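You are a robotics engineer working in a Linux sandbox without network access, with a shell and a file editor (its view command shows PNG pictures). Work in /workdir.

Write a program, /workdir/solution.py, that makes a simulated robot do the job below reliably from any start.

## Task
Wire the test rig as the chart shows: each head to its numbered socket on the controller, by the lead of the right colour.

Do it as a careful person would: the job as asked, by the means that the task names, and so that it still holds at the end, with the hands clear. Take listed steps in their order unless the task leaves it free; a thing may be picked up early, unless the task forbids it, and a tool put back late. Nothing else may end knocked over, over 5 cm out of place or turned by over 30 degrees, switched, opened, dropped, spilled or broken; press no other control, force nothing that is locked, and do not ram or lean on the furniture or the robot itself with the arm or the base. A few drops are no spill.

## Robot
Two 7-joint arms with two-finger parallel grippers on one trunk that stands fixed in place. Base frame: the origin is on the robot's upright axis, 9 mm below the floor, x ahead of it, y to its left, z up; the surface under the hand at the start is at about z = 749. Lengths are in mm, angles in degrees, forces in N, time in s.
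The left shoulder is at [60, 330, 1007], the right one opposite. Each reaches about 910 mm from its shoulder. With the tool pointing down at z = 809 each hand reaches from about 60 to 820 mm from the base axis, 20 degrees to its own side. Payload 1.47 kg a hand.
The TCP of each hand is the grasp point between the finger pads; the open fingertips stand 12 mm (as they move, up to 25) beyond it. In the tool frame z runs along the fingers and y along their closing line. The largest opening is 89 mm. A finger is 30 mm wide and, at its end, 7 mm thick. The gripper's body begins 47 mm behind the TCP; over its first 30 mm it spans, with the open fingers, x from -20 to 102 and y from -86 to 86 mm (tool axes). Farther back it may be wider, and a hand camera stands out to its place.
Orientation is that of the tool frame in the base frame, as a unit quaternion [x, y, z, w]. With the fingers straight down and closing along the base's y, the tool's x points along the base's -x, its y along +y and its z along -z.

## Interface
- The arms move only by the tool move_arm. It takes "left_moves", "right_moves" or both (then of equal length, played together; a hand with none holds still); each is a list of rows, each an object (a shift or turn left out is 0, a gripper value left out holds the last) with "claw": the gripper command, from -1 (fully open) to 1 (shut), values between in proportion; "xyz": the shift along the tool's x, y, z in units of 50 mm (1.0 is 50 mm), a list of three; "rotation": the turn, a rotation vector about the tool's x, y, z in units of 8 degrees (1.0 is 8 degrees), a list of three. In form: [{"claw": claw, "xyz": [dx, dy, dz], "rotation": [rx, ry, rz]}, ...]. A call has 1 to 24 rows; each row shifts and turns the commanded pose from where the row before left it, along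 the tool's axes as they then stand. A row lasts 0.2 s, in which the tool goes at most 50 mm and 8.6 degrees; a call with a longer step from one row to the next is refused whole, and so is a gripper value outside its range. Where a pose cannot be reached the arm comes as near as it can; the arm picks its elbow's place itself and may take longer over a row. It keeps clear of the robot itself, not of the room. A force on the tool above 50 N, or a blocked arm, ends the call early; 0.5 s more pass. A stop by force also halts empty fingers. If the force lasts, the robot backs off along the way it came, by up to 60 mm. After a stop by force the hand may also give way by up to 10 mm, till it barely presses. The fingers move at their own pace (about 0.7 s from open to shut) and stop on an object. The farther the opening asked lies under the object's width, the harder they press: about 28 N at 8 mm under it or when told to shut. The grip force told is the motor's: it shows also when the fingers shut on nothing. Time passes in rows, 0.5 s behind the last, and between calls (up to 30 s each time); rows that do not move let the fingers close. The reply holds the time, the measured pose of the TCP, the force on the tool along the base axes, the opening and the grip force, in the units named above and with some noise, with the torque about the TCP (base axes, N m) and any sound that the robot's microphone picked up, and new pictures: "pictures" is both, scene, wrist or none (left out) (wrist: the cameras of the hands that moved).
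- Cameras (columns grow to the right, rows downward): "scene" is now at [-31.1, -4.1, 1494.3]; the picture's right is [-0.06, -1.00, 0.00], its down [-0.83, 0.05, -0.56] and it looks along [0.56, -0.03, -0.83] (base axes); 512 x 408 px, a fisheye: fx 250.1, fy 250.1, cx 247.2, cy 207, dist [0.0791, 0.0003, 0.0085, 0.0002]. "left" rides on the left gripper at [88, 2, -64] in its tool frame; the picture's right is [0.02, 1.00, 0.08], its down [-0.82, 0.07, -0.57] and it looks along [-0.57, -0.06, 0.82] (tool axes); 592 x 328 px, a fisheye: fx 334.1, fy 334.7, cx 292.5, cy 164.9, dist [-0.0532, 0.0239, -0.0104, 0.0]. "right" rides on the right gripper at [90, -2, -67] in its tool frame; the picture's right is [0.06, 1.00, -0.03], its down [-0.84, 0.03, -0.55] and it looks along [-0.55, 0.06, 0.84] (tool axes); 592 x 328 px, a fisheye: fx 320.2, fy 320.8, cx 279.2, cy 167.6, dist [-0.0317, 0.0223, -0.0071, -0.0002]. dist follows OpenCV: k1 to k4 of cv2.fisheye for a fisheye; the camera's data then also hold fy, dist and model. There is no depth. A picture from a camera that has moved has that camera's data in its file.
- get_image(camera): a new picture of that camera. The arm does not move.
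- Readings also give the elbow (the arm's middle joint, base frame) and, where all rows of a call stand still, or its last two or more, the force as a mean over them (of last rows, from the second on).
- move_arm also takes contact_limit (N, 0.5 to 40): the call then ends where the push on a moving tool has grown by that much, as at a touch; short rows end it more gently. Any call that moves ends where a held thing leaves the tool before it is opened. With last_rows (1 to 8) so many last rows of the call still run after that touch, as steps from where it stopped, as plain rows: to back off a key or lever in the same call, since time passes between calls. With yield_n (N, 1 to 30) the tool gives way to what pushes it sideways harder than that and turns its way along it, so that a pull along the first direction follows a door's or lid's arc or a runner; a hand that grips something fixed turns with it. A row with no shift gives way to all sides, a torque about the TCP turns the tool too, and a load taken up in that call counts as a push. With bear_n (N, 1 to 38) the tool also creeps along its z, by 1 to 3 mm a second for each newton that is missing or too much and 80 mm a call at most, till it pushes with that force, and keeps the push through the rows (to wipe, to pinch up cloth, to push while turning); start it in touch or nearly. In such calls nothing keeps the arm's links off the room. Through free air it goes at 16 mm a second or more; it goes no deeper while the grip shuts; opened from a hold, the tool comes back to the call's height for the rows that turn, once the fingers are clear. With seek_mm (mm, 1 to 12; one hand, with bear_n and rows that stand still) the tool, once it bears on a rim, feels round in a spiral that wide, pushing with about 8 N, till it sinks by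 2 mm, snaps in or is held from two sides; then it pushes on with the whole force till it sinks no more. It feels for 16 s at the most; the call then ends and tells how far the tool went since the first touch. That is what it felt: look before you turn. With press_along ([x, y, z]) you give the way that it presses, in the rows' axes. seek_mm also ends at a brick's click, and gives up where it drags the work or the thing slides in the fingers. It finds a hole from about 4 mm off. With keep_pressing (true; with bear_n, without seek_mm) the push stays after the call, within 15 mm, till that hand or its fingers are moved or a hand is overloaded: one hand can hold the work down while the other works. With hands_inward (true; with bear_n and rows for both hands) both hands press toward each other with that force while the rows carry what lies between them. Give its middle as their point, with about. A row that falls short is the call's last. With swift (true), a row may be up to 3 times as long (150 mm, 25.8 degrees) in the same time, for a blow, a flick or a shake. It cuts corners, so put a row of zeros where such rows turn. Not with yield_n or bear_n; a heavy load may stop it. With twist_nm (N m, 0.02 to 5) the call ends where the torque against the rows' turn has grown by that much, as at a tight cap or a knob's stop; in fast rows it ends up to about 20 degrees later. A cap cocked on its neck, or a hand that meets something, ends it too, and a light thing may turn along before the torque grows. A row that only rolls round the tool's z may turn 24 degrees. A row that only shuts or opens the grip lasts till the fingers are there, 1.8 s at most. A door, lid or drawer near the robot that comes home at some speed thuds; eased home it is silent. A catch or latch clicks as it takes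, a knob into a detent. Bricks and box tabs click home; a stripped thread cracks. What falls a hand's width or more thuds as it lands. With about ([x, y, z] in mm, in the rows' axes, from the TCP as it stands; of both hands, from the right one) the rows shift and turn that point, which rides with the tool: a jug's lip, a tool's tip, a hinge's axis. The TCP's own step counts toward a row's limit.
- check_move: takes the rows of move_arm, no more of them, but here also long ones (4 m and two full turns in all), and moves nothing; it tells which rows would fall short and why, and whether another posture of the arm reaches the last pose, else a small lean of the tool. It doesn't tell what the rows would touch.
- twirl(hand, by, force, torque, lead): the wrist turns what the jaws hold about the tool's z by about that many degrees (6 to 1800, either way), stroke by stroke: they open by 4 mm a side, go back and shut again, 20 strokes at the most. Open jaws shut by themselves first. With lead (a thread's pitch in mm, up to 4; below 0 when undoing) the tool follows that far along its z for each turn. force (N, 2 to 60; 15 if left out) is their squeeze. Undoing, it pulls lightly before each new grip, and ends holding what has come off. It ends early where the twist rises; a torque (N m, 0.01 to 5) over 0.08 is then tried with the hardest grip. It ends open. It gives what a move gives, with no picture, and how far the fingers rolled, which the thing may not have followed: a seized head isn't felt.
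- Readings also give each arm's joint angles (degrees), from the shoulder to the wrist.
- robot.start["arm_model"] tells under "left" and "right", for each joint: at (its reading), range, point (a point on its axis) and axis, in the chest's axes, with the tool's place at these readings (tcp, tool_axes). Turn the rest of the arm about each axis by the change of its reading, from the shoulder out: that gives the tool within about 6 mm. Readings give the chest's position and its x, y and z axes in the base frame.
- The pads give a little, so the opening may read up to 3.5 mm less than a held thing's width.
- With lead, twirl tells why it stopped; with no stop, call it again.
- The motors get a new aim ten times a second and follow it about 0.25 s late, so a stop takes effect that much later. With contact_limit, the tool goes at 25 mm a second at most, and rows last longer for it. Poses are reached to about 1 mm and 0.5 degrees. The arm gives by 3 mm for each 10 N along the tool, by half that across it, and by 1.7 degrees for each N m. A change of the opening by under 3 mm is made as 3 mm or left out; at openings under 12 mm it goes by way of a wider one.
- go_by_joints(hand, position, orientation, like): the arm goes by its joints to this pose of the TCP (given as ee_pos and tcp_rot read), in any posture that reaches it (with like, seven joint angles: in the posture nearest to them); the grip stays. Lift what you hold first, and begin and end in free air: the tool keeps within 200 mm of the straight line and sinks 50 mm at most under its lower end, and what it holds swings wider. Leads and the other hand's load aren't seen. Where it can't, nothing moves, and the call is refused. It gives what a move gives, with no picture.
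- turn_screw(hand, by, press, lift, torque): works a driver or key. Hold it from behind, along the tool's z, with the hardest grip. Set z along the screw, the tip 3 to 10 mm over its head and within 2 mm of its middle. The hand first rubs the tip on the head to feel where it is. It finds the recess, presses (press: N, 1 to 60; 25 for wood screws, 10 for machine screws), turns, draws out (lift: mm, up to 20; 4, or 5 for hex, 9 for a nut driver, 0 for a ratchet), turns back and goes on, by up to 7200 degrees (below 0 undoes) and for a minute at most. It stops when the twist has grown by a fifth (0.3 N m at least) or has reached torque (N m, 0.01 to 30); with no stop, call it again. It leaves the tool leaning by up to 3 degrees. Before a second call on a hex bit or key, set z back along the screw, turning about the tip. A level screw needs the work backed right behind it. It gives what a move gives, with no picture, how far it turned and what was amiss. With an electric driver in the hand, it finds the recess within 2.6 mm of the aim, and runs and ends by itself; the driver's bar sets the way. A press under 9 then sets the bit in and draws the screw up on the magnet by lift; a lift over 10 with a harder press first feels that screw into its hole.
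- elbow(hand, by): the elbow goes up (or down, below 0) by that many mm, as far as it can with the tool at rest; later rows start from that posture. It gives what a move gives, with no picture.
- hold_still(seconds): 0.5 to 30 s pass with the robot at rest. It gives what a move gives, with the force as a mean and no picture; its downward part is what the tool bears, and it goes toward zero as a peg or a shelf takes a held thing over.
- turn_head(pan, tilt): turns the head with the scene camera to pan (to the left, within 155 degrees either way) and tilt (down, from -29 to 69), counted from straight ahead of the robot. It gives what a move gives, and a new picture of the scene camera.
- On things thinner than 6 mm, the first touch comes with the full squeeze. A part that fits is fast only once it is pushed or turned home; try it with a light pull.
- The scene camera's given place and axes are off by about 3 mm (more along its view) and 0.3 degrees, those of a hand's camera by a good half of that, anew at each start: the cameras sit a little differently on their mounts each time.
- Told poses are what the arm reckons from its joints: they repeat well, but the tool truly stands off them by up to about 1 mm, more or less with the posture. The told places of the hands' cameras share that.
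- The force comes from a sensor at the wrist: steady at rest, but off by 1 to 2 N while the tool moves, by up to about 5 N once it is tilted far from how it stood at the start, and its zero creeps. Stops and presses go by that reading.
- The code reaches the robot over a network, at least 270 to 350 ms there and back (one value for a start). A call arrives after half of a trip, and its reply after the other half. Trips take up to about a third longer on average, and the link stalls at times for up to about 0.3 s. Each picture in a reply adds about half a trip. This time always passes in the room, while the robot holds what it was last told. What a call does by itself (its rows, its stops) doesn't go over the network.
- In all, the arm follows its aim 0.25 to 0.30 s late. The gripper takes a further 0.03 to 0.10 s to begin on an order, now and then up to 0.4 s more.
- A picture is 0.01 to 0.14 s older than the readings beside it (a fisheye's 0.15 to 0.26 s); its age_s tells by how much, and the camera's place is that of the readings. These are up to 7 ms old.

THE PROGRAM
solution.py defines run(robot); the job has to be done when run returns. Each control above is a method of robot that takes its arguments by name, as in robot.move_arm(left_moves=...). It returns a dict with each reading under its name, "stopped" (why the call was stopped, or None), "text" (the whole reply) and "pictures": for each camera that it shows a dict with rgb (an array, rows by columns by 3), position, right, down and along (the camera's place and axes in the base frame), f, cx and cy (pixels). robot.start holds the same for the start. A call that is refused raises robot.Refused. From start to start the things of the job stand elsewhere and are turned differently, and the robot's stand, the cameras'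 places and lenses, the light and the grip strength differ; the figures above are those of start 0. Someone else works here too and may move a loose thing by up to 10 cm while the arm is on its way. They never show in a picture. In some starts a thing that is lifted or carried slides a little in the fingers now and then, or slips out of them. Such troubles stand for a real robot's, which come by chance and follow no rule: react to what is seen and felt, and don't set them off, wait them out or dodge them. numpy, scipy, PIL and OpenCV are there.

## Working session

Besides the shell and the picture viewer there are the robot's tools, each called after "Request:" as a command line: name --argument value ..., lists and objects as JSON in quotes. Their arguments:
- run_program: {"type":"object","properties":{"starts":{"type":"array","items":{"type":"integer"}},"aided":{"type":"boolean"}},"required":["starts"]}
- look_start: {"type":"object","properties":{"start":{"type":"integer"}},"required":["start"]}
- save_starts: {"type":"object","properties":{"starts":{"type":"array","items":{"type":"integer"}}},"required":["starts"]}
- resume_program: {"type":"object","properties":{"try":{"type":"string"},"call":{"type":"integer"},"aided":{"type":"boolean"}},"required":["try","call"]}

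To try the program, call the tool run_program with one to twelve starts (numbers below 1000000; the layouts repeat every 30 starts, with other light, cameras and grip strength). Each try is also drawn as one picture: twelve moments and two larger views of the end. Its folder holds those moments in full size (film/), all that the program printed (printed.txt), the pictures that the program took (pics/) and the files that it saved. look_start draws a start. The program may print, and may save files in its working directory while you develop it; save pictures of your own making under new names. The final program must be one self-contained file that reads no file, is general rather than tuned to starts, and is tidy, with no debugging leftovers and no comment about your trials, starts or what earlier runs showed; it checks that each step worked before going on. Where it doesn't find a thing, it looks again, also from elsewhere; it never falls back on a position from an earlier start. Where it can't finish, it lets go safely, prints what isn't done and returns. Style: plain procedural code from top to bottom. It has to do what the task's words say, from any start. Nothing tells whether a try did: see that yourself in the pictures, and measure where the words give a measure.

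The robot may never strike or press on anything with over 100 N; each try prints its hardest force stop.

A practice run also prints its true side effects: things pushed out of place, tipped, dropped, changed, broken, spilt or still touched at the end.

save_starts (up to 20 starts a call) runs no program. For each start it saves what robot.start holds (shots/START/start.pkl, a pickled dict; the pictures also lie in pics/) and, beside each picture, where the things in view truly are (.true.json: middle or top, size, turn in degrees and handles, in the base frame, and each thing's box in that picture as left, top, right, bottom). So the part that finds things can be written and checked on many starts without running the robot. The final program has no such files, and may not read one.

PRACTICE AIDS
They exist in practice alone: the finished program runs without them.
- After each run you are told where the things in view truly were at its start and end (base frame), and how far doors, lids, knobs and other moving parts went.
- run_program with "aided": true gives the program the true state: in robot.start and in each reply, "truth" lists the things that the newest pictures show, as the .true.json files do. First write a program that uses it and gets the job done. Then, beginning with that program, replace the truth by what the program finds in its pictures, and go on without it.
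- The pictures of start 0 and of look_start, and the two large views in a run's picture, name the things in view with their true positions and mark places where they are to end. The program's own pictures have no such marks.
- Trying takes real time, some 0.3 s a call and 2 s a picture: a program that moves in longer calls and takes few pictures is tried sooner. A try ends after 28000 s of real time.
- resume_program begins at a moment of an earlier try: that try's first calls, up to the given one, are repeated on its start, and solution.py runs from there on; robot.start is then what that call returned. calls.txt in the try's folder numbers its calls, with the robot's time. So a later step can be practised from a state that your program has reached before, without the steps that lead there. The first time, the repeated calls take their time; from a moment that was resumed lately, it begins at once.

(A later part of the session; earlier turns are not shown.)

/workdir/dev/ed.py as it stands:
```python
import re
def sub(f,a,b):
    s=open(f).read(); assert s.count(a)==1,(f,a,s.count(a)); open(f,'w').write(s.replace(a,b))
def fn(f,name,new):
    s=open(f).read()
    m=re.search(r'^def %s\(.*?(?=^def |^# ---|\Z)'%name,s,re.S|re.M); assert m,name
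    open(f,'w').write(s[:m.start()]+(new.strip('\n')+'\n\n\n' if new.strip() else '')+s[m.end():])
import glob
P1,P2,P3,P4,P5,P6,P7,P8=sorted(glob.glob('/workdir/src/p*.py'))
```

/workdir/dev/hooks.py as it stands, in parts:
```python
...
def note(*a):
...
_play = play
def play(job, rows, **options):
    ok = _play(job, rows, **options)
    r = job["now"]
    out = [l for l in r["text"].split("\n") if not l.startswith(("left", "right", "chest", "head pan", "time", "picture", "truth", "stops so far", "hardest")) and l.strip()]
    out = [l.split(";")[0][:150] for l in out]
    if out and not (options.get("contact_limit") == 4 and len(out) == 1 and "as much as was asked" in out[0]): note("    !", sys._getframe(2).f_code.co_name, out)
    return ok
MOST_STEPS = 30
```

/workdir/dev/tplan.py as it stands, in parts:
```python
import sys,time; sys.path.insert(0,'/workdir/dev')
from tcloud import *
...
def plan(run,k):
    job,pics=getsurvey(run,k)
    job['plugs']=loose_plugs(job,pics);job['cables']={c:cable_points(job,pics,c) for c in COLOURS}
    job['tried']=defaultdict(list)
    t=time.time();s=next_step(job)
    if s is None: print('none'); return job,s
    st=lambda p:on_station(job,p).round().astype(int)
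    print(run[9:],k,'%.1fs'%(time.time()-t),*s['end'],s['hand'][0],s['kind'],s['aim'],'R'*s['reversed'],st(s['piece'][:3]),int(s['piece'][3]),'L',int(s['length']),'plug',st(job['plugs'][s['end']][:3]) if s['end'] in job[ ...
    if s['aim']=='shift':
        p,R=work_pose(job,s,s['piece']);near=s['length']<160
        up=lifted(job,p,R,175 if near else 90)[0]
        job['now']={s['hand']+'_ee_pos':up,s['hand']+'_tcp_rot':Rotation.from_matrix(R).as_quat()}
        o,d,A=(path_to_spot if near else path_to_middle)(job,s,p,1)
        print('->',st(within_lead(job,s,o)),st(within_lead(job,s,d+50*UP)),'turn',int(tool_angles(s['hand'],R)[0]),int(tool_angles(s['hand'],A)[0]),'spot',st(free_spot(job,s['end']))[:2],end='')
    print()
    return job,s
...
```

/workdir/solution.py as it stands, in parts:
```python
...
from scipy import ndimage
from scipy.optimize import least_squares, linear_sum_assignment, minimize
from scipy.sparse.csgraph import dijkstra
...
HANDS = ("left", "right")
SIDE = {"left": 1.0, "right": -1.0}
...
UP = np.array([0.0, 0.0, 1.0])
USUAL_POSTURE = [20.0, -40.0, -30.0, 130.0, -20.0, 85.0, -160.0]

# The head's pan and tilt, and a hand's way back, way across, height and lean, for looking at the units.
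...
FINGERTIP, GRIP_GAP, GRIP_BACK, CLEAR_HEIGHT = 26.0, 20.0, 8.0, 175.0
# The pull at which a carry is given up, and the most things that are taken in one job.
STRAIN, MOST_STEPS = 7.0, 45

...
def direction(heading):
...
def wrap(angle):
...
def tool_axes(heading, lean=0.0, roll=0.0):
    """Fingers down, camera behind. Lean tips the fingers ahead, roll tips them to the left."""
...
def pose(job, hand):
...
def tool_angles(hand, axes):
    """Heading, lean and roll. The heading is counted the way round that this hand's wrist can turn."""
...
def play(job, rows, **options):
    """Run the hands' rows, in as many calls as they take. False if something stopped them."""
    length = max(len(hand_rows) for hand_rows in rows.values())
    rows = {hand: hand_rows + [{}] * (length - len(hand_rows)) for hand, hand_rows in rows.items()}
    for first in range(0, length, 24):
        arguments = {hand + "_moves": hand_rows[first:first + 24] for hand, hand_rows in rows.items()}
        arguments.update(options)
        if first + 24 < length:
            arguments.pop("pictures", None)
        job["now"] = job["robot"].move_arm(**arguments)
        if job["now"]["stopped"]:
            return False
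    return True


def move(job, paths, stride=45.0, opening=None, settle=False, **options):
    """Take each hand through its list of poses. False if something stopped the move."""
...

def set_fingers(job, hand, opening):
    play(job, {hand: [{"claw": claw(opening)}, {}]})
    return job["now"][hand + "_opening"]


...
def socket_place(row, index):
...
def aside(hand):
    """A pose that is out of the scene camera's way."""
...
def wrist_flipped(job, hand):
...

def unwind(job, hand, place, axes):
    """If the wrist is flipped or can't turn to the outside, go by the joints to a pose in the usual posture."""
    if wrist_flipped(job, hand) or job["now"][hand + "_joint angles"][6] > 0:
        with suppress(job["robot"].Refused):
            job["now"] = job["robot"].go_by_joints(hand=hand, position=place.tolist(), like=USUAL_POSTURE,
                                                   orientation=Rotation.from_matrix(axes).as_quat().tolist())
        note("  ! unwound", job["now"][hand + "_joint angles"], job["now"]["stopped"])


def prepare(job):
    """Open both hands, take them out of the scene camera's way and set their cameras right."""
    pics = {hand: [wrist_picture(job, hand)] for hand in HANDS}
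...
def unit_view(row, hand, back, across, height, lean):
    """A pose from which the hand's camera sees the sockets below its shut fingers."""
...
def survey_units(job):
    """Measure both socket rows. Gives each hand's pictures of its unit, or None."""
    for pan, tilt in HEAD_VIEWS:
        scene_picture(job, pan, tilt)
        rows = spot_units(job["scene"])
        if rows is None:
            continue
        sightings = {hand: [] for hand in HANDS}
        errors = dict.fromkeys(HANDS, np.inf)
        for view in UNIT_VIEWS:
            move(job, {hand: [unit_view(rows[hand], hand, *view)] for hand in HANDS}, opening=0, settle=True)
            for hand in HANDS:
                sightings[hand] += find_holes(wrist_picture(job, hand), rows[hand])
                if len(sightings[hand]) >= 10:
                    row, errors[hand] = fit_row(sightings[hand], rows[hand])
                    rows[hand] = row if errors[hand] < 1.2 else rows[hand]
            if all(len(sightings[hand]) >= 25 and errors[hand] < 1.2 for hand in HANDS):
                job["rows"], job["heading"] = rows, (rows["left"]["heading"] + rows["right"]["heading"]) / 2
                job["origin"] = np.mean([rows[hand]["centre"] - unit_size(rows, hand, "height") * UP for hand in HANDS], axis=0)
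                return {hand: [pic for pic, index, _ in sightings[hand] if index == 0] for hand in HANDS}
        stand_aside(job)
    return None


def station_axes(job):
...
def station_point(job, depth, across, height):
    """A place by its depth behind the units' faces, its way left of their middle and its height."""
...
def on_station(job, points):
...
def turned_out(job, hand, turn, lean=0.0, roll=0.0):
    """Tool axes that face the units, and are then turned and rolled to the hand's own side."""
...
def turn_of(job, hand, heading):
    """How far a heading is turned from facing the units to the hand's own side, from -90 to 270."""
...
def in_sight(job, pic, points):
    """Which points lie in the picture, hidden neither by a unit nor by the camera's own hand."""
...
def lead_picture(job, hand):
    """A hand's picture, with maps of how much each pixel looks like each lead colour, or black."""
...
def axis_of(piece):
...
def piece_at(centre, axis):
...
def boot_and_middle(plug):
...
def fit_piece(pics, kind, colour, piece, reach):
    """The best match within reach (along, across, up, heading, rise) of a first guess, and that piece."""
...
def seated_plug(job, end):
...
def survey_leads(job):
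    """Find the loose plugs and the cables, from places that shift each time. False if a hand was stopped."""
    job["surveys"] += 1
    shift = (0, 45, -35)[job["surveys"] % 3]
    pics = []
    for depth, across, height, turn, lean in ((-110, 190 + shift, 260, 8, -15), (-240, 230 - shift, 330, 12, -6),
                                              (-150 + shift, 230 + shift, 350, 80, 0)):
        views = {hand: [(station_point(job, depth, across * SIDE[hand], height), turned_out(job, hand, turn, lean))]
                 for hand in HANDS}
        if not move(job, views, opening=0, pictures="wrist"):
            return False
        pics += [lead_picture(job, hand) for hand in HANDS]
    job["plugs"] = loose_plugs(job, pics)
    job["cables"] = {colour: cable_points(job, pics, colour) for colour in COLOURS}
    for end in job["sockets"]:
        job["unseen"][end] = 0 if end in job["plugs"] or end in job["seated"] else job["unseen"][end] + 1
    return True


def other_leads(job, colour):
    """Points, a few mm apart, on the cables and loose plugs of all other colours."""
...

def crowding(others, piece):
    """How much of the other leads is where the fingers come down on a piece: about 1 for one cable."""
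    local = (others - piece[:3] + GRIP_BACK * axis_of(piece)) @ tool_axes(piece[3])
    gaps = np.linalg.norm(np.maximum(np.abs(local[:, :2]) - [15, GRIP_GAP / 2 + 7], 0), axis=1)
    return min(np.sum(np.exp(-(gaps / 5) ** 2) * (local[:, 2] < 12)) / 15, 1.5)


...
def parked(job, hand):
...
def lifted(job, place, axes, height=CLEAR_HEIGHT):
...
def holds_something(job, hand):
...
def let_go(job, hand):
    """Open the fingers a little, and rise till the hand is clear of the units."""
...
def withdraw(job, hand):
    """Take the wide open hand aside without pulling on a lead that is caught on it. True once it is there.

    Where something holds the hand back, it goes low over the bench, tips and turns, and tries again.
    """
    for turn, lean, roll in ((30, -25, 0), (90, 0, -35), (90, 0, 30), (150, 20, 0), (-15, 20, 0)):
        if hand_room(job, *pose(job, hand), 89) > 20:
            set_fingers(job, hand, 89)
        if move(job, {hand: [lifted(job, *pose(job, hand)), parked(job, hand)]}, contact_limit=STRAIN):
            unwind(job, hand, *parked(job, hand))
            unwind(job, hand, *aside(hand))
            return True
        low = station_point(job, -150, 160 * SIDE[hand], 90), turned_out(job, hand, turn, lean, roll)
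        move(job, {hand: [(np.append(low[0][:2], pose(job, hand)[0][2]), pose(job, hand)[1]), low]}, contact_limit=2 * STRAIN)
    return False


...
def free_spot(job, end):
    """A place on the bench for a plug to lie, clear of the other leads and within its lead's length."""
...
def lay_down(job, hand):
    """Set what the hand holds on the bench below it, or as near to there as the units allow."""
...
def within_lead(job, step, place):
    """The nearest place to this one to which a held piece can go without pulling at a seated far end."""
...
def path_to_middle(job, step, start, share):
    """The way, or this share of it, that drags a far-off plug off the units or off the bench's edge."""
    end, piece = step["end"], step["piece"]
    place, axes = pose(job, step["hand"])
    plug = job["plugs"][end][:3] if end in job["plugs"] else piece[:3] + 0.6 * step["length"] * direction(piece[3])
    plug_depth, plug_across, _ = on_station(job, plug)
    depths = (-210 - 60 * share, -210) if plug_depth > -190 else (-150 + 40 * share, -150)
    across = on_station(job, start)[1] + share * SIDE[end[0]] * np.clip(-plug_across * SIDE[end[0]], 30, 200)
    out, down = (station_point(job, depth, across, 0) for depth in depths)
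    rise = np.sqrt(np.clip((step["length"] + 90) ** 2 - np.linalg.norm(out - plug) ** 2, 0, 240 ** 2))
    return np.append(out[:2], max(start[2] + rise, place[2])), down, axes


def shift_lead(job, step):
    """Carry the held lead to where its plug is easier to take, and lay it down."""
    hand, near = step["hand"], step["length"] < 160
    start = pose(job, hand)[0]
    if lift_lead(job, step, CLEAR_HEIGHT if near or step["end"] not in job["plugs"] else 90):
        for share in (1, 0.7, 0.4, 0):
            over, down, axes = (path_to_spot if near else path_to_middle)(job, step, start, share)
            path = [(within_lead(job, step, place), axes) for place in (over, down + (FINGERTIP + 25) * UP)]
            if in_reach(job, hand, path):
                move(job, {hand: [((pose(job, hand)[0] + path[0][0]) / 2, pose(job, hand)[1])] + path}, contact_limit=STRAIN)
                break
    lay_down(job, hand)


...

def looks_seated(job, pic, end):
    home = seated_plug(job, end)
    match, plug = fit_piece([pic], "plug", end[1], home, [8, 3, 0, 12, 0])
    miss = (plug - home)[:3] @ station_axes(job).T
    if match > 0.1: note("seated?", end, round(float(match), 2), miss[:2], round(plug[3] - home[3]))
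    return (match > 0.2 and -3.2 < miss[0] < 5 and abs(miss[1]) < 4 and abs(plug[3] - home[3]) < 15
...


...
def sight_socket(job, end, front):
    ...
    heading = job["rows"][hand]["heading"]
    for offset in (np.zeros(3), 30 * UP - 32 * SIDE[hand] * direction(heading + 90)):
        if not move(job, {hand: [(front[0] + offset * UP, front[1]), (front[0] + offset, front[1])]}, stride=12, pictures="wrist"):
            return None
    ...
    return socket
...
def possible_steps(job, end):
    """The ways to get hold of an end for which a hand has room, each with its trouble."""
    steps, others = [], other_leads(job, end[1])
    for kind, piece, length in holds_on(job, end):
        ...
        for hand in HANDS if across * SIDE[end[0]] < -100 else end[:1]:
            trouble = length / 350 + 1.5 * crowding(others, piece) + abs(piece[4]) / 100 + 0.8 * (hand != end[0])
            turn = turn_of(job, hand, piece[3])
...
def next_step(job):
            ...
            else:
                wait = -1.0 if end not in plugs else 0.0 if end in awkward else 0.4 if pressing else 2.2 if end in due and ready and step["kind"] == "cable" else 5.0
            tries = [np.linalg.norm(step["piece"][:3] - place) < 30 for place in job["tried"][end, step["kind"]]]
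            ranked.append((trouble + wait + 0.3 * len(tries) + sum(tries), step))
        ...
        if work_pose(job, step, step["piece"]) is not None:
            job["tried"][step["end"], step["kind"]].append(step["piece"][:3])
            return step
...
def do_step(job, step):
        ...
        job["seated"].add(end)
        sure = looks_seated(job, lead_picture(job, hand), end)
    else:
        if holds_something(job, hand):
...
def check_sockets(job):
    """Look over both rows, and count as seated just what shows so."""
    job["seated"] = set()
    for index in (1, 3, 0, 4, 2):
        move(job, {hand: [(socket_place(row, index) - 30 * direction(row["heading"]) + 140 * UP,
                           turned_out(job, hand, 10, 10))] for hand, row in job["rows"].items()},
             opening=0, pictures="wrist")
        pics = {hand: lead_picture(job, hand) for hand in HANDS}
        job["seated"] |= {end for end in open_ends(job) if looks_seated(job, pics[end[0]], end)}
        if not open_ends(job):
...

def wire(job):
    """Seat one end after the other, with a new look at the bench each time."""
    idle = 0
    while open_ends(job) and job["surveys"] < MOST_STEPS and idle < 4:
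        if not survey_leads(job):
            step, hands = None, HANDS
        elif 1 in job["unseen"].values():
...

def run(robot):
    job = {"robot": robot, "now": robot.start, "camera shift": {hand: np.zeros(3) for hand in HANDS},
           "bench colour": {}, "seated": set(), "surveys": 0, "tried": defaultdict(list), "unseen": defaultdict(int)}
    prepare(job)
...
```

```bash
cd /workdir
cat > tmp/e.py <<'EOF'
import sys; sys.path.insert(0,'/workdir/dev')
from ed import *
sub(P1,"least_squares, linear_sum_assignment, minimize","least_squares, linear_sum_assignment")
sub(P1,'''USUAL_POSTURE = [20.0, -40.0, -30.0, 130.0, -20.0, 85.0, -160.0]
''','''
# An arm: its usual joint angles, the left shoulder, the wrist's way behind the TCP, and how far
# from the shoulder the wrist goes with the elbow still well bent.
USUAL_POSTURE = [20.0, -40.0, -30.0, 130.0, -20.0, 85.0, -160.0]
SHOULDER, WRIST, EASY_REACH = np.array([60.0, 330.0, 1007.0]), 247.0, 695.0
''')
sub(P1,"STRAIN, MOST_STEPS = 7.0, 45","STRAIN, MOST_STEPS = 7.0, 60")
sub(P2,'''def play(job, rows, **options):''','''def fell_short(job):
    return "out of reach" in job["now"]["text"]


def play(job, rows, **options):''')
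sub(P2,'''        if job["now"]["stopped"]:
            return False''','''        if job["now"]["stopped"] or fell_short(job):
            return False''')
sub(P2,'''def set_fingers(''','''def go_to_views(job, views, **options):
    """Take the shut hands to these poses, each drawn back as far as it takes to keep its elbow bent."""
    paths = {}
    for hand, (place, axes) in views.items():
        ahead, across, above = place - WRIST * axes[:, 2] - SHOULDER * [1, SIDE[hand], 1]
        excess = ahead - np.sqrt(max(EASY_REACH ** 2 - across ** 2 - above ** 2, 0))
        paths[hand] = [(place - [max(excess, 0), 0, 0], axes)]
    return move(job, paths, opening=0, **options)


def set_fingers(''')
sub(P3,'''move(job, {hand: [unit_view(rows[hand], hand, *view)] for hand in HANDS}, opening=0, settle=True)''',
 '''go_to_views(job, {hand: unit_view(rows[hand], hand, *view) for hand in HANDS}, settle=True)''')
fn(P3,'unwind','''
def unwind(job, hand, place, axes):
    """If the arm is twisted, stretched or stuck, go by the joints to a pose in the usual posture."""
    shoulder, _, upper_arm, elbow, _, _, roll = job["now"][hand + "_joint angles"]
    if wrist_flipped(job, hand) or max(abs(shoulder), abs(upper_arm)) > 120 or elbow < 35 or roll > 0 or fell_short(job):
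        note("  ! wound", job["now"][hand + "_joint angles"])
        with suppress(job["robot"].Refused):
            job["now"] = job["robot"].go_by_joints(hand=hand, position=place.tolist(), like=USUAL_POSTURE,
                                                   orientation=Rotation.from_matrix(axes).as_quat().tolist())
        note("  ! unwound", job["now"][hand + "_joint angles"], job["now"]["stopped"])
''')
sub(P6,'''        views = {hand: [(station_point(job, depth, across * SIDE[hand], height), turned_out(job, hand, turn, lean))]
                 for hand in HANDS}
        if not move(job, views, opening=0, pictures="wrist"):''','''        views = {hand: (station_point(job, depth, across * SIDE[hand], height), turned_out(job, hand, turn, lean))
                 for hand in HANDS}
        if not go_to_views(job, views, pictures="wrist"):''')
sub(P6,'''def crowding(others, piece):''','''def looming(leads, piece):
    """How much raised cable is where the hand's linkage comes down over a piece: about 1 for one cable."""
    local = (leads - piece[:3] + GRIP_BACK * axis_of(piece)) @ tool_axes(piece[3])
    return min(np.sum(np.all(np.abs(local[:, :2]) < [38, 70], axis=1) & (local[:, 2] < -FINGERTIP)) / 20, 1.5)


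def crowding(others, piece):''')
sub(P7,'''        if move(job, {hand: [lifted(job, *pose(job, hand)), parked(job, hand)]}, contact_limit=STRAIN):
''','''        if move(job, {hand: [lifted(job, *pose(job, hand)), parked(job, hand)]}, contact_limit=STRAIN) or fell_short(job):
''')
fn(P7,'path_to_spot','''
def bend_side(job, step):
    """1 if the lead curls to the left of a step's piece, -1 if to the right."""
    offsets = job["cables"][step["end"][1]] - step["piece"][:3]
    return np.sign(np.sum(offsets[np.linalg.norm(offsets, axis=1) < 150] @ direction(step["piece"][3] + 90)))


def path_to_spot(job, step, start, share):
    """The way, or this share of it, that lays the plug near a held piece at a free spot and points it outward.

    The hand backs away from the plug as it comes down, so that the cable is laid out and not piled up.
    """
    end, hand, piece = step["end"], step["hand"], step["piece"]
    place, axes = pose(job, hand)
    straight = step["length"] * direction(piece[3])
    trails = np.array([straight, (job["plugs"][end] - piece)[:3] * [1, 1, 0] if end in job["plugs"] else straight])
    pointing = piece_at(place, direction(piece[3]) + trails.sum(axis=0))[3]
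    unbend = 80 * bend_side(job, step)
    wanted = wrap(job["heading"] + 90 * SIDE[end[0]] - pointing + unbend) - unbend
    turn = turn_of(job, hand, tool_angles(hand, axes)[0])
    swing = share * (np.clip(turn + SIDE[hand] * wanted, -10, 190) - turn)
    trails = Rotation.from_euler("z", swing * SIDE[hand], degrees=True).apply(trails)
    trail = trails.mean(axis=0)
    depth, across, _ = on_station(job, start + share * (free_spot(job, end) - 0.9 * trail - start))
    frontmost = -240 + 0.25 * step["length"] - min(np.min(trails @ direction(job["heading"])), 25)
    over = station_point(job, min(max(depth, frontmost), -120), across, on_station(job, place)[2]) + 0.7 * trail
    over = within_lead(job, step, over)
    low = job["origin"][2] + FINGERTIP + 20
    touch, down = np.append(over[:2], min(low + 0.9 * step["length"], over[2])), np.append((over - 0.7 * trail)[:2], low)
    return [over, touch, down], turned_out(job, hand, turn + swing)
''')
sub(P7,'''    rise = np.sqrt(np.clip((step["length"] + 90) ** 2 - np.linalg.norm(out - plug) ** 2, 0, 240 ** 2))
    return np.append(out[:2], max(start[2] + rise, place[2])), down, axes''','''    highest = 0.55 * step["length"] if end in job["plugs"] and plug_depth < 0 else 240
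    rise = np.sqrt(np.clip((step["length"] + 90) ** 2 - np.linalg.norm(out - plug) ** 2, 0, min(highest, 240) ** 2))
    return [np.append(out[:2], max(start[2] + rise, place[2])), down], axes''')
sub(P7,'''            over, down, axes = (path_to_spot if near else path_to_middle)(job, step, start, share)
            path = [(within_lead(job, step, place), axes) for place in (over, down + (FINGERTIP + 25) * UP)]''','''            places, axes = (path_to_spot if near else path_to_middle)(job, step, start, share)
            path = [(within_lead(job, step, place), axes) for place in places]''')
sub(P7,'''out, down = (station_point(job, depth, across, 0) for depth in depths)''','''out, down = (station_point(job, depth, across, FINGERTIP + 25) for depth in depths)''')
fn(P7,'looks_seated','''
def seat_depth(job, pic, end):
    """How much deeper than expected an end's plug shows in its socket; minus infinity if it doesn't show there."""
    home = seated_plug(job, end)
    match, plug = fit_piece([pic], "plug", end[1], home, [8, 3, 0, 12, 0])
    depth, across, _ = (plug - home)[:3] @ station_axes(job).T
    if match > 0.1: note("seated?", end, round(float(match), 2), np.array([depth, across]), round(plug[3] - home[3]))
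    shows = match > 0.2 and -9 < depth < 6 and abs(across) < 4 and abs(plug[3] - home[3]) < 15
    return depth if shows and in_sight(job, pic, boot_and_middle(home)).all() else -np.inf
''')
sub(P7,"30 * UP - 32 * SIDE[hand]","30 * UP - 50 * SIDE[hand]")
sub(P8,'''        sure = looks_seated(job, lead_picture(job, hand), end)
''','''        depth = seat_depth(job, lead_picture(job, hand), end)
        sure = np.isfinite(depth)
        job["home depth"][end] = min(depth, 0) if sure else -3.0
''')
sub(P8,'''        move(job, {hand: [(socket_place(row, index) - 30 * direction(row["heading"]) + 140 * UP,
                           turned_out(job, hand, 10, 10))] for hand, row in job["rows"].items()},
             opening=0, pictures="wrist")''','''        go_to_views(job, {hand: (socket_place(row, index) - 30 * direction(row["heading"]) + 140 * UP,
                                 turned_out(job, hand, 10, 10)) for hand, row in job["rows"].items()}, pictures="wrist")''')
sub(P8,'''if looks_seated(job, pics[end[0]], end)}''','''if seat_depth(job, pics[end[0]], end) > job["home depth"][end] - 3}''')
sub(P8,'''"""Look over both rows, and count as seated just what shows so."""''','''"""Look over both rows, and count as seated just the plugs that show as deep as when they snapped in."""''')
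sub(P8,'''"tried": defaultdict(list), "unseen": defaultdict(int)}''','''"tried": defaultdict(list), "unseen": defaultdict(int),
           "home depth": defaultdict(float)}''')
sub(P8,'''    steps, others = [], other_leads(job, end[1])''','''    steps, others, leads = [], other_leads(job, end[1]), other_leads(job, None)''')
sub(P8,'''            trouble = length / 350 + 1.5 * crowding(others, piece) + abs(piece[4]) / 100 + 0.8 * (hand != end[0])''',
 '''            trouble = length / 350 + 1.1 * crowding(others, piece) + looming(leads, piece) + abs(piece[4]) / 100
            trouble += 0.8 * (hand != end[0])''')
sub(P8,'''0.4 if pressing else 2.2 if end in due''','''(0.8 if step["kind"] == "cable" else 0.4) if pressing else 2.7 if end in due''')
sub(P8,'''for place in job["tried"][end, step["kind"]]]''','''for place in job["tried"][end, step["kind"], step["aim"]]]''')
sub(P8,'''job["tried"][step["end"], step["kind"]].append''','''job["tried"][step["end"], step["kind"], step["aim"]].append''')
sub('/workdir/dev/hooks.py','''if not l.startswith(("left", "right", "chest", "head pan", "time", "picture", "truth", "stops so far", "hardest")) and l.strip()]''','''if "out of reach" in l or not l.startswith(("left", "right", "chest", "head pan", "time", "picture", "truth", "stops so far", "hardest")) and l.strip()]''')
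sub('/workdir/dev/hooks.py','MOST_STEPS = 30','MOST_STEPS = 36')
EOF
python3 tmp/e.py && cat src/p*.py dev/hooks.py > solution.py && python3 dev/names.py; cat dev/tplan.py
```

```text
unused globals []
import sys,time; sys.path.insert(0,'/workdir/dev')
from tcloud import *
import lib
G=lead_picture.__globals__
G['note']=lambda *a:None; G['in_reach']=lambda *a:True
def plan(run,k):
    job,pics=getsurvey(run,k)
    job['plugs']=loose_plugs(job,pics);job['cables']={c:cable_points(job,pics,c) for c in COLOURS}
    job['tried']=defaultdict(list)
    t=time.time();s=next_step(job)
    if s is None: print('none'); return job,s
    st=lambda p:on_station(job,p).round().astype(int)
    print(run[9:],k,'%.1fs'%(time.time()-t),*s['end'],s['hand'][0],s['kind'],s['aim'],'R'*s['reversed'],st(s['piece'][:3]),int(s['piece'][3]),'L',int(s['length']),'plug',st(job['plugs'][s['end']][:3]) if s['end'] in job['plugs'] else None,end=' ')
    if s['aim']=='shift':
        p,R=work_pose(job,s,s['piece']);near=s['length']<160
        up=lifted(job,p,R,175 if near else 90)[0]
        job['now']={s['hand']+'_ee_pos':up,s['hand']+'_tcp_rot':Rotation.from_matrix(R).as_quat()}
        o,d,A=(path_to_spot if near else path_to_middle)(job,s,p,1)
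        print('->',st(within_lead(job,s,o)),st(within_lead(job,s,d+50*UP)),'turn',int(tool_angles(s['hand'],R)[0]),int(tool_angles(s['hand'],A)[0]),'spot',st(free_spot(job,s['end']))[:2],end='')
    print()
    return job,s
if __name__=='__main__':
    for a in sys.argv[1:]:
        run,ks=a.split(':')
        for k in ks.split(','): plan(run,int(k))
```

```bash
cd /workdir && cat > tmp/e.py <<'EOF'
import sys; sys.path.insert(0,'/workdir/dev')
from ed import *
sub(P8,'''def run(robot):''','''def give_up(job):
    """Set down what a hand holds, and take both hands aside."""
    for hand in HANDS:
        with suppress(job["robot"].Refused):
            if holds_something(job, hand) and job["now"][hand + "_finger_force"] > 5:
                lay_down(job, hand)
                let_go(job, hand)
            withdraw(job, hand)


def run(robot):''')
sub(P8,'''    wire(job)
    note''','''    try:
        wire(job)
    except robot.Refused as refusal:
        print("The robot refused a call:", refusal)
        give_up(job)
    note''')
sub('/workdir/dev/tplan.py',"o,d,A=(path_to_spot if near else path_to_middle)(job,s,p,1)","pl,A=(path_to_spot if near else path_to_middle)(job,s,p,1);o,d=pl[0],pl[-1]")
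sub('/workdir/dev/tplan.py',"d+50*UP","d")
EOF
python3 tmp/e.py && cat src/p*.py dev/hooks.py > solution.py && python3 dev/names.py; python3 dev/tplan.py 019_start18:0,3,6,9 019_start1:2,5,8 019_start16:0 2>&1 | cut -c1-220
```

```text
unused globals []
18 0 2.3s right white r cable shift  [-120   68   22] -35 L 338 plug None -> [-270   48  282] [-210   48   51] turn -35 -35 spot [-240 -215]
18 3 2.3s left red l plug shift  [-142  270    7] 93 L 0 plug [-142  270    7] -> [-240  345  175] [-240  345   46] turn 93 94 spot [-240  345]
18 6 1.7s left blue l plug seat  [-135  163    7] 18 L 0 plug [-135  163    7] 
18 9 1.9s left white l cable shift  [-148 -372    7] 177 L 307 plug None -> [-110 -173  270] [-150 -173   51] turn 177 177 spot [-190  405]
1 2 2.2s left green l cable shift  [-181  166    5] 96 L 131 plug None -> [-207  414  175] [-207  322   46] turn 96 95 spot [-240  440]
1 5 2.0s right green r plug shift  [-118  -79    7] 274 L 0 plug [-118  -79    7] -> [-215 -395  175] [-215 -395   46] turn -85 -84 spot [-215 -395]
1 8 1.3s left red l plug seat  [-192  419    7] 66 L 0 plug [-192  419    7] 
16 0 2.5s left green l cable shift  [-72 250   3] 75 L 129 plug [-47 378   7] -> [-207  264  175] [-207  173   46] turn 75 86 spot [-225  290]
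```

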